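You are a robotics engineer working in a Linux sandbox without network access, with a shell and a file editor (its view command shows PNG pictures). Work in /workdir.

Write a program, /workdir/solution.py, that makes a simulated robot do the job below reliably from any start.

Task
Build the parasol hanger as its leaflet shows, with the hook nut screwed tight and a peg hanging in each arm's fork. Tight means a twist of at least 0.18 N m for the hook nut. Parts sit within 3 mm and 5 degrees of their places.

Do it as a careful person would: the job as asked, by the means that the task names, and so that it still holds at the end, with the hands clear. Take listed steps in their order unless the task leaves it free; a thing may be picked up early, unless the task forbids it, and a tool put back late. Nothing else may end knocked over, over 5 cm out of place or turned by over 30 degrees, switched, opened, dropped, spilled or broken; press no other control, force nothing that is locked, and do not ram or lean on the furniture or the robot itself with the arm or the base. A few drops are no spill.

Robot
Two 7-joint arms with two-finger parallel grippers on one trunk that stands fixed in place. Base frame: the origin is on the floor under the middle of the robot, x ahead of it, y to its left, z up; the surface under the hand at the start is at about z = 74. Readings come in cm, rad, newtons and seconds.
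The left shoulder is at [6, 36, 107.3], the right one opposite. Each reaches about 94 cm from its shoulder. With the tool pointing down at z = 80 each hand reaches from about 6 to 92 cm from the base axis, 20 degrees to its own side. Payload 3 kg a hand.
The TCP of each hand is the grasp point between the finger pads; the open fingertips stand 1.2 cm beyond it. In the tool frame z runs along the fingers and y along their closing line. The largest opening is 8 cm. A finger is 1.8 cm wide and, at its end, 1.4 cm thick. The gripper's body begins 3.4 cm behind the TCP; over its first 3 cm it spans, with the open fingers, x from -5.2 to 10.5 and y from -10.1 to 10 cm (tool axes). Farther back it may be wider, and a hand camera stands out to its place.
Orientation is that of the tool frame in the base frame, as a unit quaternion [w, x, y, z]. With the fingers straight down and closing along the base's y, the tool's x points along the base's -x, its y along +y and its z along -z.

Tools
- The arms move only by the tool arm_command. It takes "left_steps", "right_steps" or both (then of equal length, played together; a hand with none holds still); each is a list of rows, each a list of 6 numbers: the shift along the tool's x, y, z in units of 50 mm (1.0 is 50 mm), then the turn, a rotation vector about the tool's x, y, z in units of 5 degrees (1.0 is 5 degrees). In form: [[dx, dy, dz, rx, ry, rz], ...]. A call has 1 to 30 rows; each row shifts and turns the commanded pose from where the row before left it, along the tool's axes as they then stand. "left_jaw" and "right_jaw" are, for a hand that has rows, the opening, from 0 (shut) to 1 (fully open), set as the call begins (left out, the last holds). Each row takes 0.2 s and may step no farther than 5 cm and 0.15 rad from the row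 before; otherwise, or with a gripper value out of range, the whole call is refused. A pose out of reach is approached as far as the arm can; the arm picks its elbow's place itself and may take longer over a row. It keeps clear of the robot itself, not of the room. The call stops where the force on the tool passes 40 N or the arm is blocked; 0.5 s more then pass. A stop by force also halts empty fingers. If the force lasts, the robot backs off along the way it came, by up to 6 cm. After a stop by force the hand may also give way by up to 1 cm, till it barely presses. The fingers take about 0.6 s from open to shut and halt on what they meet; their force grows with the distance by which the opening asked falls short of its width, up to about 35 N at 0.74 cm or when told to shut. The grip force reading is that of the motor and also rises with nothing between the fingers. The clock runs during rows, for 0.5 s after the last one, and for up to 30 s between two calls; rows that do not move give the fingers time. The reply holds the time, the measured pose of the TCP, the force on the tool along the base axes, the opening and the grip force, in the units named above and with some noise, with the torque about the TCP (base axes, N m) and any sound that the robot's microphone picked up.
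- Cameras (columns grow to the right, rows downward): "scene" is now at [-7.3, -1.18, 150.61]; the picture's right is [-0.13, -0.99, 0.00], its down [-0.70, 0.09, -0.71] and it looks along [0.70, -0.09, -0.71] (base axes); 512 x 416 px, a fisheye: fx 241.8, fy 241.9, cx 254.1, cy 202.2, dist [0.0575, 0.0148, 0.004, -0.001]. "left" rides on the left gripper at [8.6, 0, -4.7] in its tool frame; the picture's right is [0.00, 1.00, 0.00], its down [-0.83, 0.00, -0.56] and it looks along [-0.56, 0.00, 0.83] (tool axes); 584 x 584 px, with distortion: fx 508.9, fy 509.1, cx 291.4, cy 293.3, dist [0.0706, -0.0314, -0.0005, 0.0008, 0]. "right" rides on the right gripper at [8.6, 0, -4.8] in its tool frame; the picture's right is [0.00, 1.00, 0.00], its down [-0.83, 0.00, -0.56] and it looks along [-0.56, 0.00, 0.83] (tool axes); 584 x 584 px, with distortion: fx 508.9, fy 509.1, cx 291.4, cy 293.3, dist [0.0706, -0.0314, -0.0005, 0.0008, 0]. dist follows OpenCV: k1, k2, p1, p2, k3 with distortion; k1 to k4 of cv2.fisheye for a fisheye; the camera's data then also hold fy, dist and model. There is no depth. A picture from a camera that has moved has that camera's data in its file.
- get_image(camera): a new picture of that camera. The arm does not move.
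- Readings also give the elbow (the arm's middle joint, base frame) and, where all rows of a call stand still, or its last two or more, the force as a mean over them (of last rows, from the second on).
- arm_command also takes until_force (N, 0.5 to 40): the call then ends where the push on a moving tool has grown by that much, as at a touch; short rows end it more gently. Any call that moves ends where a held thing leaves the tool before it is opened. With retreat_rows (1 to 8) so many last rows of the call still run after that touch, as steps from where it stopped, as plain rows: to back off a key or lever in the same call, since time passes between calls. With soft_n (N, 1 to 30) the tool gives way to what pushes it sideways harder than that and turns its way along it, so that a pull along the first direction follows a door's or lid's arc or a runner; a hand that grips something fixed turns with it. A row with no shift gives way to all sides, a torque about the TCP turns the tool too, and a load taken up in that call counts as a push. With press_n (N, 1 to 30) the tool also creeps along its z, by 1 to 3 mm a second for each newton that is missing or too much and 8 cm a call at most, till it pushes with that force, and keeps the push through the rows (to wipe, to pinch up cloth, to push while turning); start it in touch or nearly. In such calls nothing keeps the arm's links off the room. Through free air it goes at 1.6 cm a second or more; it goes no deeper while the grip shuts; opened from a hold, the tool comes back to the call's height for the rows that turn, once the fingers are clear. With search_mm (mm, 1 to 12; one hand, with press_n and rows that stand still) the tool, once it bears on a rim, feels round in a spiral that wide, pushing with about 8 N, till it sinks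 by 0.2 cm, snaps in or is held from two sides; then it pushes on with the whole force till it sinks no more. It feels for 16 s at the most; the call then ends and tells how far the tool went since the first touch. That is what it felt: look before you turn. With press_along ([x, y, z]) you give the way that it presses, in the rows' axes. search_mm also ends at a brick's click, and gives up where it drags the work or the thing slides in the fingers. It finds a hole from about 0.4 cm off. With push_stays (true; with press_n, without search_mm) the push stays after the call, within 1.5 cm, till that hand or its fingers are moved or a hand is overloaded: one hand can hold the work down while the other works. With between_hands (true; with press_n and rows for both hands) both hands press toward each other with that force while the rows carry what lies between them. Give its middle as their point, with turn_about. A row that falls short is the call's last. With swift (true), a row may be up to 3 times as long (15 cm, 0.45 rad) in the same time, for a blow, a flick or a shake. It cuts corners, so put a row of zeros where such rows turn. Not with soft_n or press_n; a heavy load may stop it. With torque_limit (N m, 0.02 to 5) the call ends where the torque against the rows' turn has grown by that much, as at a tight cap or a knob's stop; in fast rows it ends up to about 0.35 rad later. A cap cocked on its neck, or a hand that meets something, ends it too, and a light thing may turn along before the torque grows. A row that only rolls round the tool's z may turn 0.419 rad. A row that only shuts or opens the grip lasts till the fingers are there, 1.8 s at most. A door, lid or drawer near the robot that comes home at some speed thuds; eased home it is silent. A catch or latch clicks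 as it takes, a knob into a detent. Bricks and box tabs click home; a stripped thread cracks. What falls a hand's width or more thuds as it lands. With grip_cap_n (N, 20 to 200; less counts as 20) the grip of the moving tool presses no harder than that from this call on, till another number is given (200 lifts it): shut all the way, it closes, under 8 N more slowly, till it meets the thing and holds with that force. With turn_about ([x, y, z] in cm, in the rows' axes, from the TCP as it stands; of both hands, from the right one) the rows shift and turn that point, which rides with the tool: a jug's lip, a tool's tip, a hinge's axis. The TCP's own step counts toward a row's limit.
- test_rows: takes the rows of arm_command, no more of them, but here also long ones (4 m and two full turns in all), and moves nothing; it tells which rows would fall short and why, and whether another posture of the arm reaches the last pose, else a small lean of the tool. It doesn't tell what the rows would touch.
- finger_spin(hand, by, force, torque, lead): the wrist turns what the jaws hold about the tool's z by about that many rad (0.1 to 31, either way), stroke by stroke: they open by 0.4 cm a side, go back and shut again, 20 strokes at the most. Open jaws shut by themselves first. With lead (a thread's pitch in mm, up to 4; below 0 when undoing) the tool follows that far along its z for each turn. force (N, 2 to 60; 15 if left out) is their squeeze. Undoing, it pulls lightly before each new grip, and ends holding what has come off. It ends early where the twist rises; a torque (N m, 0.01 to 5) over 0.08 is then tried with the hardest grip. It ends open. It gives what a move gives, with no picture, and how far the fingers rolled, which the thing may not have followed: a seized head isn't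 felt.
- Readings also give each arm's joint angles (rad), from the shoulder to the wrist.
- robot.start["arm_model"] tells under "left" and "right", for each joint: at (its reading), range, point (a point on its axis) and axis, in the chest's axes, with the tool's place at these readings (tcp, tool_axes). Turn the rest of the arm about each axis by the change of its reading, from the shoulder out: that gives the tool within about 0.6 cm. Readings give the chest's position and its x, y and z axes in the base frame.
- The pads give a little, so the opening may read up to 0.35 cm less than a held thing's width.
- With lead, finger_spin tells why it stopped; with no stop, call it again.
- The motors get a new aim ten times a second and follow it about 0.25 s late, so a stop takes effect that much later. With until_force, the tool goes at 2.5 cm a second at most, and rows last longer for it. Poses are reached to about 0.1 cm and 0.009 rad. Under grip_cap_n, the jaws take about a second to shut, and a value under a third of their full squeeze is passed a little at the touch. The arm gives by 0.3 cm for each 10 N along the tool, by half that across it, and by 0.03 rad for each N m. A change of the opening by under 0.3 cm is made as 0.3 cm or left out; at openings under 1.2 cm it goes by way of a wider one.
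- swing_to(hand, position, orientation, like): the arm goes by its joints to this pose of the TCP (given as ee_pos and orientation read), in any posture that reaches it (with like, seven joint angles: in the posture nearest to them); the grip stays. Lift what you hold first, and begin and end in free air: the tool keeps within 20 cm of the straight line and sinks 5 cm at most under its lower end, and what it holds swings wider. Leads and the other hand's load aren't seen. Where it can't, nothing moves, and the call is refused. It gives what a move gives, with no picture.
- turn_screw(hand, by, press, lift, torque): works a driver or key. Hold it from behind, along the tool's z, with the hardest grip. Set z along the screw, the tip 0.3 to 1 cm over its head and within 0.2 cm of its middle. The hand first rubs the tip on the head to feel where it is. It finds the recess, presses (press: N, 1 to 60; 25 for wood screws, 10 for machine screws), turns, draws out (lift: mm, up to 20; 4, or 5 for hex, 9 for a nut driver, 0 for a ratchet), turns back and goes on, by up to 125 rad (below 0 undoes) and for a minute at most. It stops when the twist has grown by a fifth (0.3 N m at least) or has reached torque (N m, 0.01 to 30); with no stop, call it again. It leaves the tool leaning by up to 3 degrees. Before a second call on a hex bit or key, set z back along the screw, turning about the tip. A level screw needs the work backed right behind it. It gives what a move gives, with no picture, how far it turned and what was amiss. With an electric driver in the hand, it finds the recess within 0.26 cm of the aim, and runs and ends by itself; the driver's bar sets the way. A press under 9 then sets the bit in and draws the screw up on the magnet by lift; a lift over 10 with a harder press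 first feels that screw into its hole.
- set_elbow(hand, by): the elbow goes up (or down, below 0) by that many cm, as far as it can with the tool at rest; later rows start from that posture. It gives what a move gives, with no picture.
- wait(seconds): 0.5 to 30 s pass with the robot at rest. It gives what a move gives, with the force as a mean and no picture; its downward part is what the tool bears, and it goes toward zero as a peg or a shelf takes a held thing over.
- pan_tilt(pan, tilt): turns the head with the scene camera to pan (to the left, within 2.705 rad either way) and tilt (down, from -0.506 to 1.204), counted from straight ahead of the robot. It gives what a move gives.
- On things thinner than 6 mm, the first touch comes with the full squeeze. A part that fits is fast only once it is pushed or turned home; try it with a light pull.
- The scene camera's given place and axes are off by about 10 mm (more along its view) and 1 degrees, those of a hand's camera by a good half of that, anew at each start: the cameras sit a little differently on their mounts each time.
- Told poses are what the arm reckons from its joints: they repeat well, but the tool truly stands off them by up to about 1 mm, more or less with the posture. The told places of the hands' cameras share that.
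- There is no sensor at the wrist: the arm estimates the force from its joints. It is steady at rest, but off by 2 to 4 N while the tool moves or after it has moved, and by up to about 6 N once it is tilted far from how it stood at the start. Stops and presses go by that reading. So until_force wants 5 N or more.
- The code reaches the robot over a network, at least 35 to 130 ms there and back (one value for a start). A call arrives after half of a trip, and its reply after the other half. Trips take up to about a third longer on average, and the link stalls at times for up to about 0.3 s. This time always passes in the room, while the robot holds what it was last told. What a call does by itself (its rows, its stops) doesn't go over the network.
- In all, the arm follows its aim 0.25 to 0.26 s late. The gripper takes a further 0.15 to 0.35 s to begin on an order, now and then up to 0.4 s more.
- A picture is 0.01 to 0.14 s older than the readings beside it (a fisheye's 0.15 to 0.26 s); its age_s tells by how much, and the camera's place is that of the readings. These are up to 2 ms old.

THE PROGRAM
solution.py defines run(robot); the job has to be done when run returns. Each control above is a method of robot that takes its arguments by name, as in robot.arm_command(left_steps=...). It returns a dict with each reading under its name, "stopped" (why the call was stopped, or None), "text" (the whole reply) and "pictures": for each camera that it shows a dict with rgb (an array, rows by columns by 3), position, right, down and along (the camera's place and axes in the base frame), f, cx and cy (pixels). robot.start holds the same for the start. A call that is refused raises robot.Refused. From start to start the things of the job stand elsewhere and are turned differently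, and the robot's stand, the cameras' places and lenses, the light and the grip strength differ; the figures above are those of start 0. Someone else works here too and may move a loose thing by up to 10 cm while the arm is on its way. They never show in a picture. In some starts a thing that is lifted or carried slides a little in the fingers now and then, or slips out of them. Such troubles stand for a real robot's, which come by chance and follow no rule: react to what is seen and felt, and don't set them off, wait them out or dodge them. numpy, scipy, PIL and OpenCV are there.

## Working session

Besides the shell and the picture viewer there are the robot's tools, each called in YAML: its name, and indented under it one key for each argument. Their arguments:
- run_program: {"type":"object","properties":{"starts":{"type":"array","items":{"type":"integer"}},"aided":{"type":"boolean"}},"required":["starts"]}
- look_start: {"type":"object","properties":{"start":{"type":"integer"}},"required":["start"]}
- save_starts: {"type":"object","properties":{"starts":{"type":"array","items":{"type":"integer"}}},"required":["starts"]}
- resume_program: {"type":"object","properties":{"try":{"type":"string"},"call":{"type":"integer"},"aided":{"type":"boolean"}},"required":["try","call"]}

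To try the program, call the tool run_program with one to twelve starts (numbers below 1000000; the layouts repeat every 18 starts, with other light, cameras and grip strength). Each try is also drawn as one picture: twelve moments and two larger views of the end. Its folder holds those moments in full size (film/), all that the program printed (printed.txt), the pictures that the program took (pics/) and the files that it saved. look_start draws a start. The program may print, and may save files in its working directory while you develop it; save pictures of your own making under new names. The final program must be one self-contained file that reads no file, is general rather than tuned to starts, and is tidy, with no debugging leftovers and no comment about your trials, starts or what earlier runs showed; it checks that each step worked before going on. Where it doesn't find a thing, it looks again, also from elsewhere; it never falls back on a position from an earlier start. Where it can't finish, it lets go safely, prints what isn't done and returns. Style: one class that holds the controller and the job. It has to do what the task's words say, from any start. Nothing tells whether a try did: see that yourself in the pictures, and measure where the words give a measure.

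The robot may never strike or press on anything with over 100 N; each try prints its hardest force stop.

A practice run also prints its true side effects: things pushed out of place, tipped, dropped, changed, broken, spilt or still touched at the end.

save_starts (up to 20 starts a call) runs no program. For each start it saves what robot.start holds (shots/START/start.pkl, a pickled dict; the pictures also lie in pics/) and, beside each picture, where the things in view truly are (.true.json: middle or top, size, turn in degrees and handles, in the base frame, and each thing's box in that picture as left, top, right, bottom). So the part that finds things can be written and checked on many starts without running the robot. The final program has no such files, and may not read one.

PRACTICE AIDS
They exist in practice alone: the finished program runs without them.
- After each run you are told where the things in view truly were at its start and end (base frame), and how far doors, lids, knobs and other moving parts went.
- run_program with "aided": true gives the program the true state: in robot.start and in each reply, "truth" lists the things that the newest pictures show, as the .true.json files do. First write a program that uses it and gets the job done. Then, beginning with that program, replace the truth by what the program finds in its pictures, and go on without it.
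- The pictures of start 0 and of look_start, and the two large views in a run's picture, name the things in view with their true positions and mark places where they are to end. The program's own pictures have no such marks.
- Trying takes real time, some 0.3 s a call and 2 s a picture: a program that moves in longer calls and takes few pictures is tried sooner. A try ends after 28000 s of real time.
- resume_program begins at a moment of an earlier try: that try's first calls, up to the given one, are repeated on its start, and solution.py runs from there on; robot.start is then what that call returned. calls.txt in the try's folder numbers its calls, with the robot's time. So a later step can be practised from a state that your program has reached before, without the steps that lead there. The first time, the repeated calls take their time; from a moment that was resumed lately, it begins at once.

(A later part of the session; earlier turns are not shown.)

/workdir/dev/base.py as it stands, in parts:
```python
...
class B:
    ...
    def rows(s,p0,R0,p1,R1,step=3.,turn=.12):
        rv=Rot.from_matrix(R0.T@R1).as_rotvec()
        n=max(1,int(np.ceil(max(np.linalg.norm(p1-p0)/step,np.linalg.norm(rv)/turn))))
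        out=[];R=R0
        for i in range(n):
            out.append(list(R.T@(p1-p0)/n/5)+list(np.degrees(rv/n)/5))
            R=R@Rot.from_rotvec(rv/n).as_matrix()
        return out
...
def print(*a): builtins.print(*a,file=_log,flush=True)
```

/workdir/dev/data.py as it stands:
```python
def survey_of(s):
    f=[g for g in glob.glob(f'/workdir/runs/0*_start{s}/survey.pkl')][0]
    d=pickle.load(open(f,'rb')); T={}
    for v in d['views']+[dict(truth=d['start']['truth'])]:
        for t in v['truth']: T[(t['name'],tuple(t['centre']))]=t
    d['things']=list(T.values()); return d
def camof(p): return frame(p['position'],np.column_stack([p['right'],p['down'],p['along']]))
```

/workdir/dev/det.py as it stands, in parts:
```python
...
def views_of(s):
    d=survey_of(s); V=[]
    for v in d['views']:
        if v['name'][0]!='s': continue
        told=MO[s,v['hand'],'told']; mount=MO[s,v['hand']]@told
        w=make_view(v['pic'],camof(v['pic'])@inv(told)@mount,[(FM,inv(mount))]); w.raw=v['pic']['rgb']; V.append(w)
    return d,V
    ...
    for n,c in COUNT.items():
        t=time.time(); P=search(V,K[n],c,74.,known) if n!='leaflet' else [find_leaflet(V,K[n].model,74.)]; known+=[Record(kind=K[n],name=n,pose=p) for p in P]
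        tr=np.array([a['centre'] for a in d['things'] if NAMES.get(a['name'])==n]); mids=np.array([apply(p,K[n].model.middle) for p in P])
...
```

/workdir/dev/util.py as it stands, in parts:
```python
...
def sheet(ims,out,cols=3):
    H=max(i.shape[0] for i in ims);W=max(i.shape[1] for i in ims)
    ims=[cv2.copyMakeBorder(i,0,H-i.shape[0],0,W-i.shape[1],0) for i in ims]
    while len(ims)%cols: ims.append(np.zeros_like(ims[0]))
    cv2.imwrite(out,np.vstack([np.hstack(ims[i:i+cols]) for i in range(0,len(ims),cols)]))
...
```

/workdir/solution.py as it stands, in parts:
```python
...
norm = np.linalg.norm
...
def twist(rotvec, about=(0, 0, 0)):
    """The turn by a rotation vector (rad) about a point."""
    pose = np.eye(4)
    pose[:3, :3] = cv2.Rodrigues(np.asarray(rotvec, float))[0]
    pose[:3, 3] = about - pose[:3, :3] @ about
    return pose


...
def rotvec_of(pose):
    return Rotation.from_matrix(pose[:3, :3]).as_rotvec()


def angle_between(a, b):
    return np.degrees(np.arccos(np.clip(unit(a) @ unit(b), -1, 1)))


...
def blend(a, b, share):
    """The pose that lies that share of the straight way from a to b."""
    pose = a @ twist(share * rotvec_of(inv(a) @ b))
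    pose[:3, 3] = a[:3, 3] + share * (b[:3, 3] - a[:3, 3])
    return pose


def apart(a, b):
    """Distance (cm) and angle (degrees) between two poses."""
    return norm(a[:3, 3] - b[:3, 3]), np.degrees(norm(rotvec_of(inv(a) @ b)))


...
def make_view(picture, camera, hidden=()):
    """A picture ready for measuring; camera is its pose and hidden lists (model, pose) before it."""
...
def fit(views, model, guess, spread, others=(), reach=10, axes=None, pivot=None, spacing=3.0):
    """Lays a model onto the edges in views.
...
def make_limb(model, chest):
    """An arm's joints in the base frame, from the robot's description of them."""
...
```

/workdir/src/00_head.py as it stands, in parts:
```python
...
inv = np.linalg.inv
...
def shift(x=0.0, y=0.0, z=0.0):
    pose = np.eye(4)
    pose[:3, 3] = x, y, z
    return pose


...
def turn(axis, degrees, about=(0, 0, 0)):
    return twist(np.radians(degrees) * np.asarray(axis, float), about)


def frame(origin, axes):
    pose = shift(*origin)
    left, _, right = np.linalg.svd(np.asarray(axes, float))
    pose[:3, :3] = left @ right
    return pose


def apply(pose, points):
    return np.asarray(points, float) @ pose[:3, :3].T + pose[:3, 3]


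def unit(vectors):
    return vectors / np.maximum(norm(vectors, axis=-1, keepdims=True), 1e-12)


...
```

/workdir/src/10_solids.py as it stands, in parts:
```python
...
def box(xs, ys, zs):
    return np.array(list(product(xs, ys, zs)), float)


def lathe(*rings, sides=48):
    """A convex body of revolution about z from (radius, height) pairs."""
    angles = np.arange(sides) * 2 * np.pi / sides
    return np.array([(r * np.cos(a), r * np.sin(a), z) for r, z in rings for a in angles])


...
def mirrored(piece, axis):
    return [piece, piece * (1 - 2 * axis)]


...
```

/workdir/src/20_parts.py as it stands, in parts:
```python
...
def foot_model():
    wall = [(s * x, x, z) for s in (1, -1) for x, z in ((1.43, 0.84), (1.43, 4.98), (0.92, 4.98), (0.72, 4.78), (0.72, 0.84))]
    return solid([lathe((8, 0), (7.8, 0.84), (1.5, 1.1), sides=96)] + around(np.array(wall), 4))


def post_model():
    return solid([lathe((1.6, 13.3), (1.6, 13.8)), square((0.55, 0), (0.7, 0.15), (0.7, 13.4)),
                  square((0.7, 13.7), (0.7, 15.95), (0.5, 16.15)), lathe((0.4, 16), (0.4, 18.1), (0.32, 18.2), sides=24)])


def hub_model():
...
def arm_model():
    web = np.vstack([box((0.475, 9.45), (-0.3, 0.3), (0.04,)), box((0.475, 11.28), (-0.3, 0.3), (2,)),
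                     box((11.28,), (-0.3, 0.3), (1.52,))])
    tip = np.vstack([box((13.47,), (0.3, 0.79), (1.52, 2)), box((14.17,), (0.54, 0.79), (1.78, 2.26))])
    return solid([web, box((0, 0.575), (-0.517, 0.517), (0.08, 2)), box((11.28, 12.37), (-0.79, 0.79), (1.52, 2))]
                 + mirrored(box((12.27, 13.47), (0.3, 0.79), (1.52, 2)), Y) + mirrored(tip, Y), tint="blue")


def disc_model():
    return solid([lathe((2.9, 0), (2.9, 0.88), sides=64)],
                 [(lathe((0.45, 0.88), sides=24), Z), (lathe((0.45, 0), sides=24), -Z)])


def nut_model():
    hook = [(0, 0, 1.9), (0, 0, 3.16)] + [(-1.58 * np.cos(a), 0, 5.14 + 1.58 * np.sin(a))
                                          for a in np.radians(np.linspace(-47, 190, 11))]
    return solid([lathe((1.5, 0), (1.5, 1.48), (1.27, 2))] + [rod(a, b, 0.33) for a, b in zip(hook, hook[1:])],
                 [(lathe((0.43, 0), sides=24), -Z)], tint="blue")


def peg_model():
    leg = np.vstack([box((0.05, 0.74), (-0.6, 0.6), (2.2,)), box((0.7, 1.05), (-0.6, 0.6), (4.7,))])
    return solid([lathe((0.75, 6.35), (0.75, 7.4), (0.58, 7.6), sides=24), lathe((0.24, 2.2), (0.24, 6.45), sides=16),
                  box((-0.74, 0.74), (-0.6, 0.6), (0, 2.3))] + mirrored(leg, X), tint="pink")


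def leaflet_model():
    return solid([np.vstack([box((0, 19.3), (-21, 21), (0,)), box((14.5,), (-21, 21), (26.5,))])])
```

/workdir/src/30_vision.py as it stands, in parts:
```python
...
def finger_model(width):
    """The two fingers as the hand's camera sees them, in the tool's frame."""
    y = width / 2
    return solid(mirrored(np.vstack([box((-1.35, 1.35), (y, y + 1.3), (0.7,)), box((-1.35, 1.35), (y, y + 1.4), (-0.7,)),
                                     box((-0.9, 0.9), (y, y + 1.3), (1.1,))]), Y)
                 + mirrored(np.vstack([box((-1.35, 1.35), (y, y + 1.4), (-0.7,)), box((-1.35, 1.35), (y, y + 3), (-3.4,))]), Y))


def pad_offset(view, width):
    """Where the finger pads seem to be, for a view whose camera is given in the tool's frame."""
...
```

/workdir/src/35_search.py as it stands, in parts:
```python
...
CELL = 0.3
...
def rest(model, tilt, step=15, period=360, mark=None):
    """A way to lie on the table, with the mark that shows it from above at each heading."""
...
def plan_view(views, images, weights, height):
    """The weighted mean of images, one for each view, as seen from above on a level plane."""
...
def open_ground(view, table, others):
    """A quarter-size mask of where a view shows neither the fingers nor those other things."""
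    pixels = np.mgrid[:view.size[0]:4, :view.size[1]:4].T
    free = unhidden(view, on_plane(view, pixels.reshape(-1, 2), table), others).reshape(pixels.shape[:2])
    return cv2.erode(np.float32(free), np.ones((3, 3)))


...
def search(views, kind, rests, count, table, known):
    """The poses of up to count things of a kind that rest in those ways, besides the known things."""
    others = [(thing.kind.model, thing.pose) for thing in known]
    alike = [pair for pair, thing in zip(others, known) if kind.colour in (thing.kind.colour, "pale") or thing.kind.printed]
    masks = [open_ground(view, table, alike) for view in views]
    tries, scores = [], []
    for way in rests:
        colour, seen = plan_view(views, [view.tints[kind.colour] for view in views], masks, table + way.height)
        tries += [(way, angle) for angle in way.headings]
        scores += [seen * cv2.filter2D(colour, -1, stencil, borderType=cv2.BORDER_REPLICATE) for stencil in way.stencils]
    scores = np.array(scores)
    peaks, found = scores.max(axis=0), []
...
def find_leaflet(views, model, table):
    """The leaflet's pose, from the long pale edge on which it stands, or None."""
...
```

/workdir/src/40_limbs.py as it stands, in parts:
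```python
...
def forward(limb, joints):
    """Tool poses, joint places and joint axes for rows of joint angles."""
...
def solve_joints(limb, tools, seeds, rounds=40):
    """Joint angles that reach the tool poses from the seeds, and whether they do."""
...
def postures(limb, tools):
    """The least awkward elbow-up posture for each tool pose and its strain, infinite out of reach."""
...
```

```bash
cd /workdir; cat > src/38_kinds.py <<'EOF'
# ---------------------------------------------------------------- what is known of each kind of thing

LEANS = (0, -12, 12, 24, 36)    # degrees about the closing line; above 0 the camera rises


def level(step, period=360):
    return [turn(Z, angle)[:3, 0] for angle in range(0, period, step)]


def grips(tips, approach, closings, width, leans=LEANS, cost=0.0):
    """Ways to hold a part, as tool poses in its frame; tips is where the fingertips end."""
    result = []
    for closing, lean in product(closings, leans):
        sin, cos = np.sin(np.radians(abs(lean))), np.cos(np.radians(lean))
        dip = max(0.9 * sin + 1.2 * cos, 1.35 * sin + 0.7 * cos)
        pose = frame(tips, np.column_stack([np.cross(closing, approach), closing, approach]))
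        result.append(Record(pose=pose @ shift(z=-dip) @ turn(Y, lean), width=width,
                             opening=min(width + 2, 8), cost=cost + (lean / 20) ** 2))
    return result


def carrying_grips(thing, table):
    """Ways to lift a thing by its handles from above, however it lies."""
    back, result = inv(thing.pose), []
    down = back[:3, :3] @ -Z
    for point, closings, width in thing.kind.handles:
        slopes = np.abs(np.array(closings) @ down)
        for closing in np.array(closings)[slopes < min(slopes.min() + 0.02, 0.3)]:
            approach = unit(down - closing * (closing @ down))
            above = apply(thing.pose, point)[2] - table - 0.2 - (width / 2 + 2.4) * abs(closing @ down)
            result += grips(point + min(above, 1.0) * approach, approach, (closing, -closing), width, (0, 12, 24, 36, 48), 0.5)
    return [grip for grip in result if hand_room(apply(inv(grip.pose), thing.kind.model.skin), grip.opening) > -0.6]


def make_kinds():
    """For each kind: its model, how it lies, how it is held, and its seats in the parent part.

    A seat's way lists the offsets from it through which the part comes, the last being the one
    at which the camera measures the part against its parent.
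    """
    def kind(name, count, model, rests, lean=2, proof=0.42, fallen=(), **more):
        return name, Record(name=name, count=count, model=model, colour=model.tint or "pale", proof=proof,
                            rests=[rest(model, *way) for way in rests], fallen=[rest(model, *way) for way in fallen],
                            spread=(1, 1, 0.5, lean, lean, 10), **more)

    def turned(seat, step):
        return [seat @ turn(Z, angle) for angle in range(0, 360, step)]

    def above(*heights):
        return [shift(z=height) for height in heights]

    upright = np.eye(4)
    post, peg, nut = post_model(), peg_model(), nut_model()
    return dict([
        kind("leaflet", 1, leaflet_model(), []),
        kind("foot", 1, foot_model(), [(upright, 15, 90, [lathe((8, 0.9))])], 0.3),
        kind("arm", 8, arm_model(), [(turn(X, roll), 6) for roll in (0, 94, -94, 180)], 6, 0.36,
             grips=grips((4, 0, 0.95), -Z, [Y], 0.6) + grips((6, 0, 0.95), -Z, [Y], 0.6, cost=1),
             handles=[((x, 0, 1.02), [axis], width) for x in (6.5, 8.8) for axis, width in ((Y, 0.6), (Z, 1.96))],
             twins=[], parent="hub", way=above(2.35, 3.4),
             seats=[[turn(Z, angle) @ shift(1.45, 0, 0.32)] for angle in range(0, 360, 45)]),
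        kind("nut", 1, nut, [(turn(X, 99.3) @ turn(Z, -8),), (turn(X, 99.3) @ turn(Z, 188),), (upright, 30, 360, nut.pieces[:1])], 6,
             grips=grips((0, 0, 4.8), -Z, [Y, -Y], 0.66, [0]),
             handles=[((0, 0, 0.85), level(5, 180), 3.0), ((0, 0, 6), [Y], 0.66)],
             twins=[turn(Z, 180)], parent="disc", way=above(1.5, 4), seats=[turned(shift(z=0.88), 30)]),
        kind("peg", 8, peg, [(upright, 30, 180, peg.pieces[:1])], 3, 0.3, [(turn(X, 90),), (turn(Y, 86),)],
             grips=grips((0, 0, 6.5), -Z, level(30), 1.5),
             handles=[((0, 0, 1.3), [X], 1.48), ((0, 0, 1.3), [Y], 1.2)],
             twins=[turn(Z, angle) for angle in (45, 90, 135)], parent="arm",
             way=[shift(z=0.65), shift(2.3, 0, 0.65), shift(3.3, 0, 4)], seats=[turned(shift(12.72, 0, -4.35), 180)]),
        kind("disc", 1, disc_model(), [(upright, 1, 1)], proof=0.5,
             grips=grips((0, 0, 0.2), -Z, level(30), 5.8), handles=[((0, 0, 0.44), level(5, 180), 5.8)],
             twins=[], parent="hub", way=above(2.35, 5.5), seats=[turned(shift(z=2.4), 45)]),
        kind("hub", 1, hub_model(), [(upright, 15, 90, [lathe((2.8, 2))]), (turn(X, 180), 15, 90, [lathe((2.9, 0))])],
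             grips=grips((0, 0, 0.55), -Z, level(45), 5.42), handles=[((0, 0, 0.6), level(45, 180), 5.88)],
             twins=[turn(Z, 45)], parent="post", way=above(4.8, 7.5), seats=[turned(shift(z=13.8), 90)]),
        kind("post", 1, post, [(upright, 30, 90, post.pieces[:1])], 1, fallen=[(turn(X, 86), 6)],
             grips=grips((0, 0, 13.95), -Z, level(90), 1.4), handles=[((0, 0, 7), [X, Y], 1.4)],
             twins=[turn(Z, 45)], parent="foot", way=above(4.35, 6), seats=[turned(shift(z=1), 90)]),
    ])


EOF
cat > src/45_room.py <<'EOF'
# ---------------------------------------------------------------- keeping clear

BODY = np.array([((-2.3, -10.3, -6.4), (2.3, 10.3, -3.4)), ((-3.3, -10.3, -10.5), (3.3, 10.3, -6.4)),
                 ((-5.2, -1.6, -8), (0, 1.6, -4.3)), ((2, -2, -8), (10.7, 2, -3.4)), ((-5, -5, -25), (5, 5, -10.5))])
FINGER = np.array([((-0.9, 0, 0.7), (0.9, 1.4, 1.2)), ((-1.35, 0, -0.7), (1.35, 1.45, 0.7)), ((-1.35, 0, -3.4), (1.35, 2.6, -0.7))])
BODY_CORNERS, FINGER_CORNERS = (np.vstack([box(*limits.T) for limits in part]) for part in (BODY, FINGER))


def distance_to(boxes, points):
    outside = np.maximum(np.maximum(boxes[:, 0] - points[:, None], points[:, None] - boxes[:, 1]), 0)
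    return np.sqrt(np.einsum("nki,nki->nk", outside, outside).min(initial=1e4))


def hand_room(points, opening):
    """The room to spare between a hand and points in its tool frame; below 0 they are too near."""
    beside = np.column_stack([points[:, 0], np.abs(points[:, 1]) - opening / 2, points[:, 2]])
    return min(distance_to(BODY, points) - 0.9, 3 * distance_to(FINGER, beside[points[:, 2] > -6]) - 0.9)


def hand_skin(opening):
    """Points that fill a hand, in its tool frame."""
    def fill(boxes, step):
        return np.vstack([box(*(np.linspace(low, high, int((high - low) / step) + 2) for low, high in limits.T)) for limits in boxes])
    return np.vstack([fill(BODY, 1.2)] + mirrored(fill(FINGER, 0.5) + (0, opening / 2, 0), Y))


def tool_room(scene, tool, opening):
    """The room to spare round a hand, with the low holders on the table left under its body."""
    tips = apply(tool, np.vstack(mirrored(FINGER_CORNERS + (0, opening / 2, 0), Y)))[:, 2].min() - scene.table
    near = scene.tree.data[scene.tree.query_ball_point(apply(tool, (0, 0, -9)), 19, return_sorted=False)]
    return min(hand_room(apply(inv(tool), near), opening), apply(tool, BODY_CORNERS)[:, 2].min() - scene.table - 3,
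               np.inf if tips > 0.05 else -1)


def limb_room(scene, limb, joints):
    """The room to spare round the wrist and the forearm, for rows of joint angles."""
    _, points, axes = forward(limb, joints)
    wrist, elbow = points[:, 5], points[:, 3]
    centres = np.stack([wrist + 7 * axes[:, 5], wrist - 7 * axes[:, 5]]
                       + [wrist + share * (elbow - wrist) for share in (0, 0.2, 0.4, 0.6, 0.8, 1)], axis=1)
    return np.minimum(scene.tree.query(centres)[0], centres[..., 2] - scene.table - 3).min(axis=1) - 8


def way_costs(scene, limb, ways, openings):
    """What it costs an arm to follow each way, a list of tool poses: infinite if it cannot."""
    ways = np.asarray(ways)
    joints, costs = postures(limb, ways[:, 0])
    for k in range(ways.shape[1]):
        open_ways = np.flatnonzero(np.isfinite(costs))
        if not len(open_ways):
            break
        joints[open_ways], reached = solve_joints(limb, ways[open_ways, k], joints[open_ways], 14 if k else 0)
        room = np.minimum([tool_room(scene, ways[i, k], openings[i]) for i in open_ways], limb_room(scene, limb, joints[open_ways]))
        costs[open_ways] += np.where(reached & (room > 0), 0.5 * np.maximum(1.5 - room, 0) ** 2, np.inf)
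    return costs


def backed_off(poses):
    """A way with two more poses, by which the hand comes to its far end."""
    return poses + [poses[-1] @ shift(z=-6), poses[-1] @ shift(z=-12)]


def swing_room(scene, limb, first, last, opening, load):
    """The least room to spare while the joints go straight from first to last with a load of points."""
    joints = np.linspace(first, last, int(np.abs(last - first).max() / 0.1) + 3)
    rooms = [limb_room(scene, limb, joints).min()]
    for tool in forward(limb, joints)[0]:
        carried = apply(tool, load)
        rooms += [tool_room(scene, tool, opening), scene.tree.query(carried, distance_upper_bound=9)[0].min() - 0.5,
                  carried[:, 2].min() - scene.table - 2.5]
        if min(rooms) < 0:
            break
    return min(rooms)


def covered(thing, others):
    """Whether another thing lies on this one."""
    skin = apply(thing.pose, thing.kind.model.skin)
    tree = cKDTree(skin[:, :2])
    for other in others:
        points = apply(other.pose, other.kind.model.skin)
        pairs = tree.sparse_distance_matrix(cKDTree(points[:, :2]), 0.3, output_type="ndarray")
        if len(pairs) > 20 and 0.3 < np.mean(points[pairs["j"], 2] - skin[pairs["i"], 2]) < 6:
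            return True
    return False


def bare_ground(views, table):
    """For each cell of the table, how far it is from anything that shows an edge or was not seen."""
    edges = []
    for view in views:
        shade = cv2.GaussianBlur(np.log(view.rgb + 10), (0, 0), 1.2)
        edges.append(np.hypot(cv2.Sobel(shade, -1, 1, 0), cv2.Sobel(shade, -1, 0, 1)).max(axis=2))
    busy, seen = plan_view(views, edges, [open_ground(view, table, ()) for view in views], table)
    return cv2.distanceTransform(np.uint8(seen & (busy < 0.25)), cv2.DIST_L2, 3) * CELL


EOF
sed -i 's/thing.kind.printed\]/thing.kind.name == "leaflet"]/' src/35_search.py
cat > dev/util0.py <<'EOF'
EOF
python - <<'EOF'
p='/workdir/dev/util.py'; s=open(p).read()
a=s.index('exec('); b=s.index('\n',a)
s=s[:a]+"exec(compile(''.join(open(f).read() for f in sorted(glob.glob('/workdir/src/*.py'))),'/workdir/dev/all.py','exec')); open('/workdir/dev/all.py','w').write(''.join(open(f).read() for f in sorted(glob.glob('/workdir/src/*.py'))))"+s[b:]
open(p,'w').write(s)
p='/workdir/dev/det.py'; s=open(p).read()
s=s.replace("search(V,K[n],c,74.,known)","search(V,K[n],K[n].rests,c,74.,known)")
open(p,'w').write(s)
EOF
rm dev/util0.py
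cat > dev/t.py <<'EOF'
__name__='x'; exec(open('dev/det.py').read())
ims=[]
for s in map(int,sys.argv[1:]):
    d,V=views_of(s); t=time.time(); B=bare_ground(V,74.); 
    W=[open_ground(v,74.,()) for v in V]
    im=np.dstack([plan_view(V,[np.ascontiguousarray(v.rgb[...,c]) for v in V],W,74.)[0] for c in (2,1,0)]).clip(0,255).astype(np.uint8)
    im[B==0]=im[B==0]//2+np.uint8([0,0,100]); im[B>4.5]=im[B>4.5]//2+np.uint8([0,100,0]); ims.append(im[::-1,::-1])
sheet(ims,'v/a.png',3)
EOF
export OMP_NUM_THREADS=1 OPENBLAS_NUM_THREADS=1; python dev/t.py 0 1 2 3 4 5 6 7 8 & (python dev/det.py 2 3 4 6 8 11 14 16); wait
```

```text
0.6380331516265869
0.7223498821258545
2: arm 0.44/0.52/9 nut -0.2/0.65/4 peg 0.19/0.45/4 dis 0.15/0.88/1 hub 0.16/0.71/3 pos 0.07/0.81/1 rolls [-88, 87]
3: arm 0.4/0.66/7 nut -0.2/0.70/3 peg 0.18/0.41/4 dis 0.15/0.79/1 hub 0.27/0.60/2 pos 0.19/0.81/1 rolls []
4: arm 0.39/0.55/7 nut 0.47/0.58/3 peg 0.17/0.42/4 dis 0.18/0.74/1 hub 0.24/0.67/3 pos 0.26/0.74/2 rolls []
6: arm 0.28/0.55/8 nut -0.2/0.67/3 peg 0.32/0.45/5 dis 0.07/0.87/1 hub 0.1/0.63/3 pos 0.1/0.65/1 rolls []
8: arm 0.42/0.47/19 nut -0.2/0.73/3 peg 0.19/0.50/5 dis 0.38/0.88/1 hub 0.23/0.71/3 pos 0.23/0.77/1 rolls []
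11: arm 0.31/0.58/7 nut 0.13/0.71/3 peg 0.17/0.45/4 dis 0.06/0.74/1 hub 0.1/0.61/3 pos 0.07/0.64/1 rolls []
14: arm 0.46/0.61/7 nut -0.2/0.65/3 peg 0.21/0.43/4 dis 0.2/0.80/1 hub 0.18/0.64/4 pos 0.06/0.66/1 rolls []
16: arm 0.42/0.64/7 nut -0.2/0.68/3 peg 0.23/0.39/4 dis 0.31/0.81/1 hub 0.34/0.63/5 pos 0.22/0.70/1 rolls []
```

View /workdir/v/a.png

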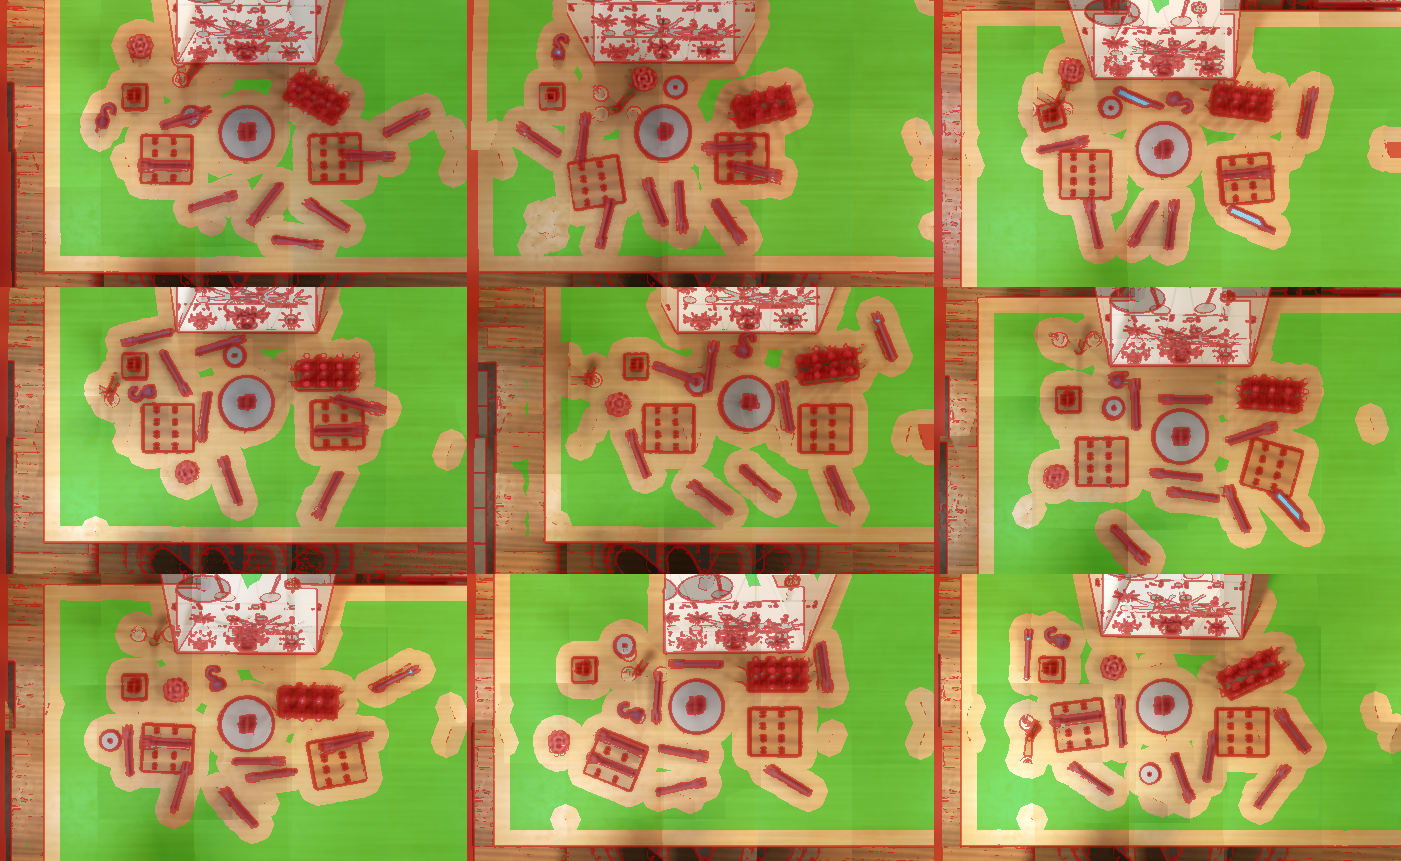

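```bash
cd /workdir; cat > src/60_builder.py <<'EOF'
# ---------------------------------------------------------------- the controller and the job

STEPS = ("post", "hub", "arm", "disc", "nut", "peg")    # the leaflet's order
SURVEY = ((44, 42, 0), (80, 42, 180), (80, 14, 180), (61, 14, -90), (44, 14, 0))    # x, y to the hand's side, heading
SURVEY_HEIGHT = 52
LIFT = [shift(z=3.5), shift(z=7)]
STILL = [0.0] * 6


def camera_pose(picture):
    return frame(picture["position"], np.column_stack([picture["right"], picture["down"], picture["along"]]))


def overhead(x, y, z, angle):
    """The pose of a camera that looks straight down."""
    return frame((x, y, z), turn(Z, angle)[:3, :3] @ np.column_stack([Y, X, -Z]))


class HangerBuilder:
    """Keeps a model of the table, plans each part's way to its seat and moves the two arms."""

    def __init__(self, robot):
        self.robot = robot
        self.kinds = make_kinds()
        self.things = []
        self.bumps = []
        self.table = 74.0
        self.bare = None
        start = robot.start
        chest = frame(start["chest position"], np.transpose(start["chest axes"]))
        self.hands = []
        for name, side in (("left", 1), ("right", -1)):
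            limb = make_limb(start["arm_model"][name], chest)
            mount = inv(limb.tool) @ camera_pose(start["pictures"][name])
            self.hands.append(Record(name=name, side=side, limb=limb, told=mount, mount=mount, held=None,
                                     rest=shift(28, 50 * side, 116) @ turn(Y, 180)))
        self.read(start)

    # ------------------------------------------------------------ moving

    def read(self, reply):
        for hand in self.hands:
            w, *xyz = reply[hand.name + "_orientation"]
            hand.pose = frame(reply[hand.name + "_ee_pos"], Rotation.from_quat([*xyz, w]).as_matrix())
            hand.joints = np.array(reply[hand.name + "_joint angles"])
            hand.width = reply[hand.name + "_gripper_width"]
            hand.force = np.array(reply[hand.name + "_force"])
            if hand.held:
                hand.held.pose = hand.pose @ inv(hand.grip.pose)
        return reply

    def check_loads(self):
        for hand in self.hands:
            if hand.held and hand.width < hand.grip.width - 0.45:
                thing, hand.held = hand.held, None
                thing.lost = True
                raise RuntimeError(f"the {thing.kind.name} slipped out of the {hand.name} hand")

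    def command(self, hand, rows, **options):
        """Plays rows, in as many calls as it takes, and tells what stopped them."""
        for first in range(0, len(rows), 30):
            reply = self.read(self.robot.arm_command(**{hand.name + "_steps": rows[first:first + 30]}, **options))
            self.check_loads()
            if reply["stopped"]:
                return reply["stopped"]
        return None

    def move(self, hand, goal, step=4.0, swivel=7.0, **options):
        """Goes straight to a tool pose, by rows of at most that step (cm) and swivel (degrees)."""
        distance, angle = apart(hand.pose, goal)
        poses = [blend(hand.pose, goal, share) for share in np.linspace(0, 1, int(max(distance / step, angle / swivel)) + 2)]
        steps = [inv(a) @ b for a, b in zip(poses, poses[1:])]
        return self.command(hand, [[*(s[:3, 3] / 5), *(np.degrees(rotvec_of(s)) / 5)] for s in steps], **options)

    def settle(self, hand, goal):
        """Goes to a tool pose near by and takes out what the arm falls short."""
        for _ in range(4):
            distance, angle = apart(hand.pose, goal)
            if distance < 0.035 and angle < 0.4:
                break
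            self.move(hand, goal, 1.5)
            self.read(self.robot.wait(seconds=0.5))

    def set_jaws(self, hand, opening):
        self.command(hand, [STILL], **{hand.name + "_jaw": opening / 8})

    def swing(self, hand, tool, joints):
        """Goes to a pose by the joints and tells whether the robot agreed to."""
        *xyz, w = Rotation.from_matrix(tool[:3, :3]).as_quat()
        try:
            reply = self.robot.swing_to(hand=hand.name, position=list(tool[:3, 3]), orientation=[w, *xyz], like=list(joints))
        except self.robot.Refused:
            return False
        self.read(reply)
        self.check_loads()
        if reply["stopped"]:
            raise RuntimeError(f"the {hand.name} arm was stopped on its way: {reply['stopped']}")
        return True

    def scene(self, without=(), extra=()):
        """The points that a hand has to keep clear of."""
        points = [apply(thing.pose, thing.kind.model.skin) for thing in self.things
                  if not thing.lost and not any(thing is other for other in without)]
        return Record(tree=cKDTree(np.vstack([[(0, 0, 0)], *points, *self.bumps, *extra])), table=self.table)

    def routes(self, hand, goal):
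        """Clear routes to a tool pose, shortest first: back along the fingers, a swing, and in."""
        other = self.other(hand)
        scene = self.scene([hand.held], [apply(other.pose, hand_skin(other.width))])
        load = apply(inv(hand.grip.pose), hand.held.kind.model.skin[::4]) if hand.held else np.array([(0, 0, 1.2)])
        last, cost = postures(hand.limb, [goal])
        ends = []
        for pose, joints in ((hand.pose, hand.joints), (goal, last[0])):
            tools = np.array([shift(z=up * length) @ pose @ shift(z=(up - 1) * length)
                              for length in (0, 4, 8, 13, 19, 26) for up in (0, 1)])
            joints, reached = solve_joints(hand.limb, tools, np.tile(joints, (len(tools), 1)), 20)
            ends.append([(apart(pose, tool)[0], tool, angles) for i, (tool, angles) in enumerate(zip(tools, joints))
                         if reached[i] and np.isfinite(cost[0]) and (i % 2 == 0 or apart(tools[i - 1], tool)[0] > 1)
                         and all(tool_room(scene, blend(pose, tool, share), hand.width) > -0.5 for share in (0.25, 0.5, 0.75))])
        for (_, out, first), (_, into, last) in sorted(product(*ends), key=lambda pair: pair[0][0] + pair[1][0]):
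            if swing_room(scene, hand.limb, first, last, hand.width, load) > 1.5:
                yield out, into, last

    def travel(self, hand, goal, detour=True):
        """Takes a hand and its load to a tool pose, clear of everything."""
        for out, into, joints in self.routes(hand, goal):
            if apart(hand.pose, out)[0] > 1 and self.move(hand, out):
                raise RuntimeError(f"the {hand.name} hand met something as it drew back")
            if self.swing(hand, into, joints):
                if apart(into, goal)[0] > 1 and self.move(hand, goal, 2.5):
                    raise RuntimeError(f"the {hand.name} hand met something on its way in")
                return
        if not detour:
            raise RuntimeError(f"no clear route for the {hand.name} hand")
        self.travel(hand, shift(45, 25 * hand.side, self.table + 45) @ turn(Y, 180), False)
        self.travel(hand, goal, False)

    def other(self, hand):
        return self.hands[hand is self.hands[0]]

    def park(self, hand):
        if apart(hand.pose, hand.rest)[0] > 2:
            self.travel(hand, hand.rest)

    # ------------------------------------------------------------ seeing

    def look(self, hand):
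        self.read(self.robot.wait(seconds=0.5))
        picture = self.robot.get_image(camera=hand.name)["pictures"][hand.name]
        hand.pose = camera_pose(picture) @ inv(hand.told)
        view = make_view(picture, hand.pose @ hand.mount, [(finger_model(hand.width), inv(hand.mount))])
        view.hand, view.tool = hand, hand.pose
        return view

    def look_down(self, hand, x, y, angles, height=SURVEY_HEIGHT):
        """A view from above a place, at the first of those headings that the arm can take."""
        self.park(self.other(hand))
        tools = [overhead(x, y, self.table + height, angle) @ inv(hand.mount) for angle in angles]
        for tool, cost in zip(tools, postures(hand.limb, tools)[1]):
            if np.isfinite(cost):
                self.travel(hand, tool)
                return [self.look(hand)]
        return []

    def remount(self, hand, mount, views):
        hand.mount = mount
        for view in views:
            if view.hand is hand:
                view.camera, view.hidden = view.tool @ mount, [(model, inv(mount)) for model, _ in view.hidden]

    def survey(self):
        """Views of the whole table."""
        return [view for hand in self.hands for x, y, angle in SURVEY
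                for view in self.look_down(hand, x, y * hand.side - 3, [angle * hand.side])]

    def calibrate(self):
        """Surveys the table and finds how the cameras truly sit: by the finger pads, then by the foot."""
        views = self.survey()
        foot = self.kinds["foot"]
        guesses = search(views, Record(**{**vars(foot), "proof": 0.1}), foot.rests, 1, self.table, [])
        if not guesses:
            raise RuntimeError("the foot is nowhere to be seen")
        x, y, _ = guesses[0][:3, 3]
        for hand in self.hands[::-1]:
            views += self.look_down(hand, x - 4, y + 4 * hand.side, [90 * hand.side, 0], 42)
            self.set_jaws(hand, 4)
            view = self.look(hand)
            view.camera, view.hidden = hand.told, []
            self.remount(hand, inv(pad_offset(view, hand.width).pose) @ hand.told, views)
            self.set_jaws(hand, 8)
        sightings = []
        for view in views:
            if angle_between(guesses[0][:3, 3] - view.camera[:3, 3], view.camera[:3, 2]) < 32:
                result = fit([view], foot.model, guesses[0], (1.5, 1.5, 1, 0.5, 0.5, 5), reach=24)
                if result.support > 0.4:
                    sightings.append((view, apply(inv(view.camera), result.pose[:3, 3]), result.covariance[:3, :3]))

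        def mounts(state):
            return {hand.name: twist(rotvec, (PAD_CORNER[0], 0, PAD_CORNER[2])) @ hand.mount
                    for hand, rotvec in zip(self.hands, state[3:].reshape(2, 3))}

        def misfit(state):
            mount = mounts(state)
            return np.concatenate([state[3:] / 0.01] + [
                np.linalg.cholesky(inv(spread + 0.04 ** 2 * np.eye(3))).T @ (apply(view.tool @ mount[view.hand.name], seen) - state[:3])
                for view, seen, spread in sightings])

        state = least_squares(misfit, np.r_[guesses[0][:3, 3], np.zeros(6)], loss="soft_l1", f_scale=2).x
        for hand, mount in zip(self.hands, mounts(state).values()):
            self.remount(hand, mount, views)
        self.table = state[2]
        return views

    def of_kind(self, name, seated=None):
        return [thing for thing in self.things if thing.kind.name == name and seated in (None, thing.seat is not None)]

    def find_missing(self, views):
        """Searches the views for whatever has not been found yet or is lost."""
        self.things = [thing for thing in self.things if not thing.lost]
        for kind in self.kinds.values():
            for rests in (kind.rests, kind.fallen):
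                missing = kind.count - len(self.of_kind(kind.name))
                if missing and kind.name == "leaflet":
                    poses = [find_leaflet(views, kind.model, self.table)]
                else:
                    poses = search(views, kind, rests, missing, self.table, self.things) if missing and rests else []
                self.things += [Record(kind=kind, pose=pose, seat=None, lost=False) for pose in poses if pose is not None]

    def measure(self, thing, views, spread, twins=(), **options):
        """Fits a thing in views, from where it is thought to be and from look-alike poses."""
        others = [(other.kind.model, other.pose) for other in self.things if other is not thing and not other.lost]
        return max((fit(views, thing.kind.model, thing.pose @ twin, spread, others, **{"reach": 24, **options})
                    for twin in [np.eye(4), *twins]), key=lambda result: result.support)

    # ------------------------------------------------------------ planning

    def seats(self, kind):
        """The free seats of a kind, each with the poses in which the part may sit there."""
        taken = [(id(thing.seat.parent), thing.seat.index) for thing in self.of_kind(kind.name, True)]
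        return [Record(parent=parent, index=index, offset=offset, way=kind.way)
                for parent in self.of_kind(kind.parent) for index, offsets in enumerate(kind.seats)
                if (id(parent), index) not in taken for offset in offsets]

    def spots(self, thing):
        """Bare places near the hanger, but out of its way, on which a thing could be stood."""
        axis = self.of_kind("foot")[0].pose[:2, 3]
        model, scene = thing.kind.model, self.scene([thing])
        centred = shift(-model.middle[0], 0, -model.corners[:, 2].min())
        clear = np.minimum(self.bare, cKDTree(scene.tree.data[:, :2]).query(GROUND, distance_upper_bound=9)[0])
        cells = GROUND[::9, ::9].reshape(-1, 2)
        result = []
        for cell in cells[np.argsort(norm(cells - (axis[0] - 22, axis[1]), axis=1))]:
            for angle in range(0, 360, 45):
                place = shift(*cell, self.table)
                points = apply(place @ turn(Z, angle) @ centred, model.skin[::5])[:, :2]
                index = np.clip(np.int32((points - GROUND[0, 0]) / CELL), 0, np.array(clear.shape) - 1)
                if clear[tuple(index.T)].min() > 3 and norm(points - axis, axis=1).min() > 22:
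                    result.append(Record(parent=Record(kind=None, pose=place), offset=turn(Z, angle) @ centred, way=LIFT))
            if len(result) >= 32:
                break
        return result

    def stations(self, seat, grip):
        """The tool's poses at a seat and along its way."""
        return [seat.parent.pose @ offset @ seat.offset @ grip.pose for offset in [np.eye(4), *seat.way]]

    def picks(self, thing, grips, scene):
        """The hands and grips that can lift a thing, cheapest first."""
        ways = [backed_off([offset @ thing.pose @ grip.pose for offset in [np.eye(4), *LIFT]]) for grip in grips]
        options = [Record(thing=thing, hand=hand, grip=grip, cost=cost + grip.cost) for hand in self.hands if ways
                   for grip, cost in zip(grips, way_costs(scene, hand.limb, ways, [grip.opening for grip in grips]))]
        return sorted((option for option in options if np.isfinite(option.cost)), key=lambda option: option.cost)

    def placing(self, thing, hand, grip, seats, scene):
        """The cheapest of the seats for a thing held in this way, and its cost."""
        ways = [backed_off(self.stations(seat, grip)) for seat in seats]
        if thing.kind.name == "nut" and seats[0].parent.kind:
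            ways = [[way[0] @ turn(Z, angle) for angle in (90, 140, 190, 140, 90, 45, 0, -10)] + way for way in ways]
        costs = way_costs(scene, hand.limb, ways, [grip.opening] * len(ways))
        return seats[costs.argmin()], costs.min()

    def direct_plan(self, things, seats, carrying=False):
        """The cheapest way to take one of the things to one of the seats with one hand."""
        scenes = {id(thing): self.scene([thing]) for thing in things}
        picks = [pick for thing in things for pick in self.picks(
            thing, thing.kind.grips + (carrying_grips(thing, self.table) if carrying else []), scenes[id(thing)])]
        best, known = None, {}
        for pick in sorted(picks, key=lambda pick: pick.cost):
            if best and pick.cost > best.cost - 0.2:
                break
            key = (pick.hand.name, id(pick.grip))
            if key not in known:
                known[key] = self.placing(pick.thing, pick.hand, pick.grip, seats, scenes[id(pick.thing)])[1]
            if pick.cost + known[key] < (best.cost if best else np.inf):
                best = Record(**{**vars(pick), "cost": pick.cost + known[key]}, passing=None)
        return best

    def passing_plan(self, things, seats):
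        """A way to take one of the things to one of the seats by passing it from hand to hand."""
        for thing in things:
            scene = self.scene([thing])
            picks = self.picks(thing, carrying_grips(thing, self.table), scene)
            places = [Record(hand=hand, grip=grip, cost=grip.cost + self.placing(thing, hand, grip, seats, scene)[1])
                      for hand in self.hands if any(pick.hand is not hand for pick in picks) for grip in thing.kind.grips]
            for pick, place in sorted(product(picks, places), key=lambda pair: pair[0].cost + pair[1].cost):
                if pick.hand is not place.hand and np.isfinite(place.cost):
                    place.meeting = self.meeting(pick, place, scene)
                    if place.meeting is not None:
                        return Record(**vars(pick), passing=place)
        return None

    def meeting(self, giver, taker, scene):
        """The pose in the air at which one hand can take a part from the other, or None."""
        skin = apply(giver.grip.pose, hand_skin(giver.grip.opening))
        if min(hand_room(apply(inv(taker.grip.pose @ shift(z=-back)), skin), taker.grip.opening) for back in (0, 3, 6)) < 0.2:
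            return None
        first, second = giver.grip.pose[:3, 2], taker.grip.pose[:3, 2]
        across = unit(second - first) * giver.hand.side
        ahead = unit(first + second + 0.01 * giver.grip.pose[:3, 0])
        level_frame = inv(frame(giver.grip.pose[:3, 3], np.column_stack([np.cross(ahead, across), across, -ahead])))
        poses = [shift(x, y, self.table + z) @ turn(Y, -roll) @ level_frame
                 for x, y, z, roll in product((36, 44, 52), (-10, 0, 10), (14, 22, 30, 38), (0, 30, 60))]
        costs = np.array([0.1 * pose[2, 3] for pose in poses])
        for side in (giver, taker):
            ways = [[pose @ side.grip.pose @ shift(z=-back) for back in (0, 7, 14)] for pose in poses]
            costs += way_costs(scene, side.hand.limb, ways, [side.grip.opening] * len(ways))
        return poses[costs.argmin()] if np.isfinite(costs.min()) else None

    # ------------------------------------------------------------ handling

    def grasp(self, hand, thing, grip, offset):
        """Measures a thing from an offset before it, goes in and shuts the fingers on it."""
        self.set_jaws(hand, grip.opening)
        self.travel(hand, offset @ thing.pose @ grip.pose)
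        view = self.look(hand)
        result = self.measure(thing, [view], thing.kind.spread)
        if result.support < thing.kind.proof:
            thing.lost = True
            raise RuntimeError(f"the {thing.kind.name} is not where it was")
        thing.pose = result.pose
        goal = thing.pose @ grip.pose
        self.move(hand, blend(goal, offset @ goal, 0.6))
        if self.move(hand, goal, 0.5, until_force=8):
            raise RuntimeError(f"the fingers met something before the {thing.kind.name}")
        self.settle(hand, goal)
        self.set_jaws(hand, 0)
        if abs(hand.width - grip.width + 0.15) > 0.3:
            raise RuntimeError(f"the fingers missed the {thing.kind.name}")
        hand.held, hand.grip = thing, Record(**vars(grip))

    def release(self, hand, offset):
        hand.held = None
        self.set_jaws(hand, hand.grip.opening)
        self.move(hand, offset @ hand.pose, 2.5)

    def fetch(self, plan):
        """Lifts a thing as planned and returns the hand that ends up with it."""
        hand, thing = plan.hand, plan.thing
        self.park(self.other(hand))
        self.grasp(hand, thing, plan.grip, LIFT[-1])
        self.move(hand, LIFT[-1] @ hand.pose, 1.5)
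        if plan.passing is None:
            return hand
        taker = plan.passing
        self.travel(hand, taker.meeting @ hand.grip.pose)
        self.grasp(taker.hand, thing, taker.grip, shift(*(-7 * (thing.pose @ taker.grip.pose)[:3, 2])))
        self.release(hand, shift(*(-7 * hand.pose[:3, 2])))
        self.park(hand)
        return taker.hand

    def line_up(self, hand, seats):
        """Brings the held part before a seat, measures the two there and returns the seat."""
        thing = hand.held
        seat, cost = self.placing(thing, hand, hand.grip, seats, self.scene([thing]))
        if not np.isfinite(cost):
            raise RuntimeError(f"the {thing.kind.name} is held so that it cannot be put in")
        self.travel(hand, self.stations(seat, hand.grip)[-1])
        view = self.look(hand)
        result = self.measure(thing, [view], (0.3, 0.05, 0.3, 1, 6, 2), axes=hand.pose, pivot=hand.grip.pose[:3, 3])
        thing.pose = result.pose
        hand.grip.pose = inv(thing.pose) @ hand.pose
        if seat.parent.kind:
            seat.parent.pose = self.measure(seat.parent, [view], (0.5, 0.5, 0.1, 0.5, 0.5, 3)).pose
        return seat

    def insert(self, hand, seats):
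        thing = hand.held
        seat = self.line_up(hand, seats)
        home, *way = self.stations(seat, hand.grip)
        self.settle(hand, way[-2])
        for station in way[-3::-1]:
            self.move(hand, station, 0.2, until_force=6)
        self.move(hand, shift(z=-0.15) @ home, 0.2, until_force=8)
        thing.seat = seat
        self.release(hand, shift(z=5))

    def set_down(self, hand):
        seat = self.line_up(hand, self.spots(hand.held))
        home = self.stations(seat, hand.grip)[0]
        self.move(hand, shift(z=1) @ home, 2)
        self.move(hand, shift(z=-0.1) @ home, 0.15, until_force=6)
        self.release(hand, LIFT[-1])

    # ------------------------------------------------------------ the job

    def liftable(self, name):
        loose = [thing for thing in self.things if thing.kind.name in STEPS and thing.seat is None]
        return [thing for thing in loose if thing.kind.name == name and not covered(thing, [o for o in loose if o is not thing])]

    def restage(self, things):
        """Stands one of the things on a bare spot, and tells whether one could be."""
        for thing in things:
            spots = self.spots(thing)
            plan = spots and (self.direct_plan([thing], spots, True) or self.passing_plan([thing], spots))
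            if plan:
                self.set_down(self.fetch(plan))
                return True
        return False

    def add(self, name):
        """Puts one more part of a kind in, or moves one to where that can be done from."""
        things, seats = self.liftable(name), self.seats(self.kinds[name])
        plan = self.direct_plan(things, seats) or self.passing_plan(things, seats)
        if plan:
            self.insert(self.fetch(plan), seats)
        elif not self.restage(things):
            raise RuntimeError(f"no {name} can be taken")

    def build(self):
        views = self.calibrate()
        self.find_missing(views)
        self.bare = bare_ground(views, self.table)
        for name in STEPS:
            while self.of_kind(name, False):
                self.add(name)


def run(robot):
    HangerBuilder(robot).build()
EOF
cat > dev/wrap.py <<'EOF'


# ================= development wrapper (not part of the final program)
import pickle, time, base64, zlib, traceback
LOG = None
def log(*a):
    print(*a, file=LOG, flush=True)
def P(T):
    return '[%.2f %.2f %.2f|%.1f %.1f %.1f]' % (*T[:3, 3], *Rotation.from_matrix(T[:3, :3]).as_euler('xyz', True))
class Proxy:
    def __init__(s, r): s.r = r; s.start = r.start; s.Refused = r.Refused; s.n = CALL0; s.pic = 0; s.truth = {}; s.t = 0
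    def __getattr__(s, name):
        def f(**k):
            try: r = getattr(s.r, name)(**k)
            except s.r.Refused as e: log('   REFUSED', name, e); raise
            s.n += 1
            for t in r.get('truth') or []: s.truth[t['name'], tuple(t['centre'])] = t
            if name == 'get_image': s.pic += 1; s.last = r; log('   #%d pic' % s.n, k['camera']); return r
            s.t = r['t']
            h = k.get('hand') or ('left' if 'left_steps' in k else 'right' if 'right_steps' in k else s.h); s.h = h
            o = {a: b for a, b in k.items() if a not in ('hand', 'position', 'orientation', 'like', 'seconds') and 'steps' not in a}
            n = len(k.get(h + '_steps', []))
            extra = [l for l in r['text'].split('\n') if not l.startswith(('t:', 'left_', 'right_', 'chest', 'head', 'truth'))]
            log('   #%d %.1f' % (s.n, r['t']), name[:5], h[0], n or '', o or '', r[h + '_ee_pos'], 'F', r[h + '_force'], 'Tz', r[h + '_ft_torque'][2], 'w', r[h + '_gripper_width'], r['stopped'] or '', ' '.join(extra)[:260],
                'dq %.2f' % np.abs(np.array(k['like']) - r[h + '_joint angles']).max() if 'like' in k else '')
            return r
        return f
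def describe(x):
    if isinstance(x, np.ndarray) and x.shape == (4, 4): return P(x)
    if isinstance(x, Record):
        if hasattr(x, 'limb'): return x.name
        if hasattr(x, 'support'): return 'fit%s sup %.2f n%d sd %s' % (P(x.pose), x.support, x.count, np.round(np.sqrt(x.covariance.diagonal()) * [1, 1, 1, 57, 57, 57], 2))
        if hasattr(x, 'passing'): return 'plan(%s %s %s cost %.1f %s)' % (describe(x.thing), x.hand.name, P(x.grip.pose), x.cost, x.passing and (P(x.passing.grip.pose), P(x.passing.meeting)))
        if hasattr(x, 'lost'): return x.kind.name + P(x.pose)
        if hasattr(x, 'opening'): return 'grip' + P(x.pose)
        if hasattr(x, 'offset'): return 'seat' + P(x.parent.pose @ x.offset)
    if isinstance(x, (list, tuple)): return '(%d)' % len(x)
    return str(x)[:50]
def traced(name):
    f = getattr(HangerBuilder, name)
    def g(self, *a, **k):
        t = time.process_time()
        if name not in QUIET: log('>', name, *map(describe, a))
        before = describe(a[0]) if a else ''
        r = f(self, *a, **k)
        if name in QUIET: log(' =', name, before, '->', describe(r), '%.1fs' % (time.process_time() - t))
        if name == 'measure' and DUMP:
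            FITS.append(dict(call=self.robot.n, kind=a[0].kind.name, before=a[0].pose, pose=r.pose, support=r.support, spread=a[2], opt={x: y for x, y in k.items()},
                             others=[(o.kind.name, o.pose) for o in self.things if o is not a[0] and not o.lost], views=[v.serial for v in a[1]], held=any(h.held is a[0] for h in self.hands)))
        if name == 'look' and DUMP:
            r.serial = len(VIEWS); p = self.robot.last['pictures'][a[0].name]
            VIEWS.append(dict(call=self.robot.n, hand=a[0].name, tool=r.tool, mount=a[0].mount, width=a[0].width, truth=self.robot.last.get('truth'), pic={**p, 'rgb': cv2.imencode('.png', p['rgb'])[1]}))
        return r
    setattr(HangerBuilder, name, g)
FITS, VIEWS, DUMP = [], [], True
QUIET = ('measure', 'direct_plan', 'passing_plan', 'look', 'line_up')
for _n in QUIET + ('calibrate', 'find_missing', 'grasp', 'release', 'insert', 'set_down', 'add', 'restage', 'screw', 'recover', 'refresh', 'confirm', 'clear_way', 'inspect'):
    if hasattr(HangerBuilder, _n): traced(_n)
def save_state(b):
    class Pk(pickle.Pickler):
        def persistent_id(s, o):
            return o.name if isinstance(o, Record) and hasattr(o, 'rests') else None
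    with open('state_%d.pkl' % b.robot.n, 'wb') as f: Pk(f).dump({k: v for k, v in vars(b).items() if k not in ('robot', 'kinds')})
    log('CHECKPOINT', b.robot.n)
def load_state(b, data):
    import io
    class Up(pickle.Unpickler):
        def persistent_load(s, n): return b.kinds[n]
    vars(b).update(Up(io.BytesIO(data)).load())
def checkpointed(name):
    f = getattr(HangerBuilder, name)
    def g(self, *a, **k):
        save_state(self)
        if STOP and self.robot.t > STOP: raise KeyboardInterrupt
        return f(self, *a, **k)
    setattr(HangerBuilder, name, g)
checkpointed('add')
def run(robot):
    global LOG
    LOG = open('log.txt', 'w'); t0 = time.time()
    try:
        if STATE:
            b = HangerBuilder.__new__(HangerBuilder); b.robot = Proxy(robot); b.kinds = make_kinds()
            load_state(b, zlib.decompress(base64.b64decode(STATE)))
            b.robot.h = 'left'; b.read(b.robot.wait(seconds=0.5))
            RESUME(b)
        else:
            b = HangerBuilder(Proxy(robot)); b.robot.h = 'left'; MAIN(b)
    except BaseException:
        log(traceback.format_exc()); print(traceback.format_exc()[-300:])
    log('END real %.0f cpu %.0f' % (time.time() - t0, time.process_time()))
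    for t in b.things: log('  ', describe(t), t.seat is not None)
    pickle.dump(dict(fits=FITS, views=VIEWS), open('dump.pkl', 'wb'))
def MAIN(b): b.build()
def RESUME(b):
    for name in STEPS:
        while b.of_kind(name, False): b.add(name)
EOF
cat > dev/build.sh <<'EOF'
#!/bin/bash
# usage: build.sh final | build.sh [STOP_T] [RUN_DIR CALL] ; dev/extra.py is appended when present
cd /workdir
cat src/*.py > solution.py
[ "$1" = final ] && exit
python - "$@" <<'PY'
import sys,base64,zlib,os
a=sys.argv[1:]; stop=float(a[0]) if a else 0
st=base64.b64encode(zlib.compress(open(f'runs/{a[1]}/state_{a[2]}.pkl','rb').read())).decode() if len(a)>2 else ''
open('solution.py','a').write(f'\nSTOP={stop}\nCALL0={a[2] if st else 0}\nSTATE={st!r}\n'+open('dev/wrap.py').read()+(open('dev/extra.py').read() if os.path.exists('dev/extra.py') else ''))
PY
EOF
chmod +x dev/build.sh; dev/build.sh 260; python -c "import solution"
```

```text
(no output)
```

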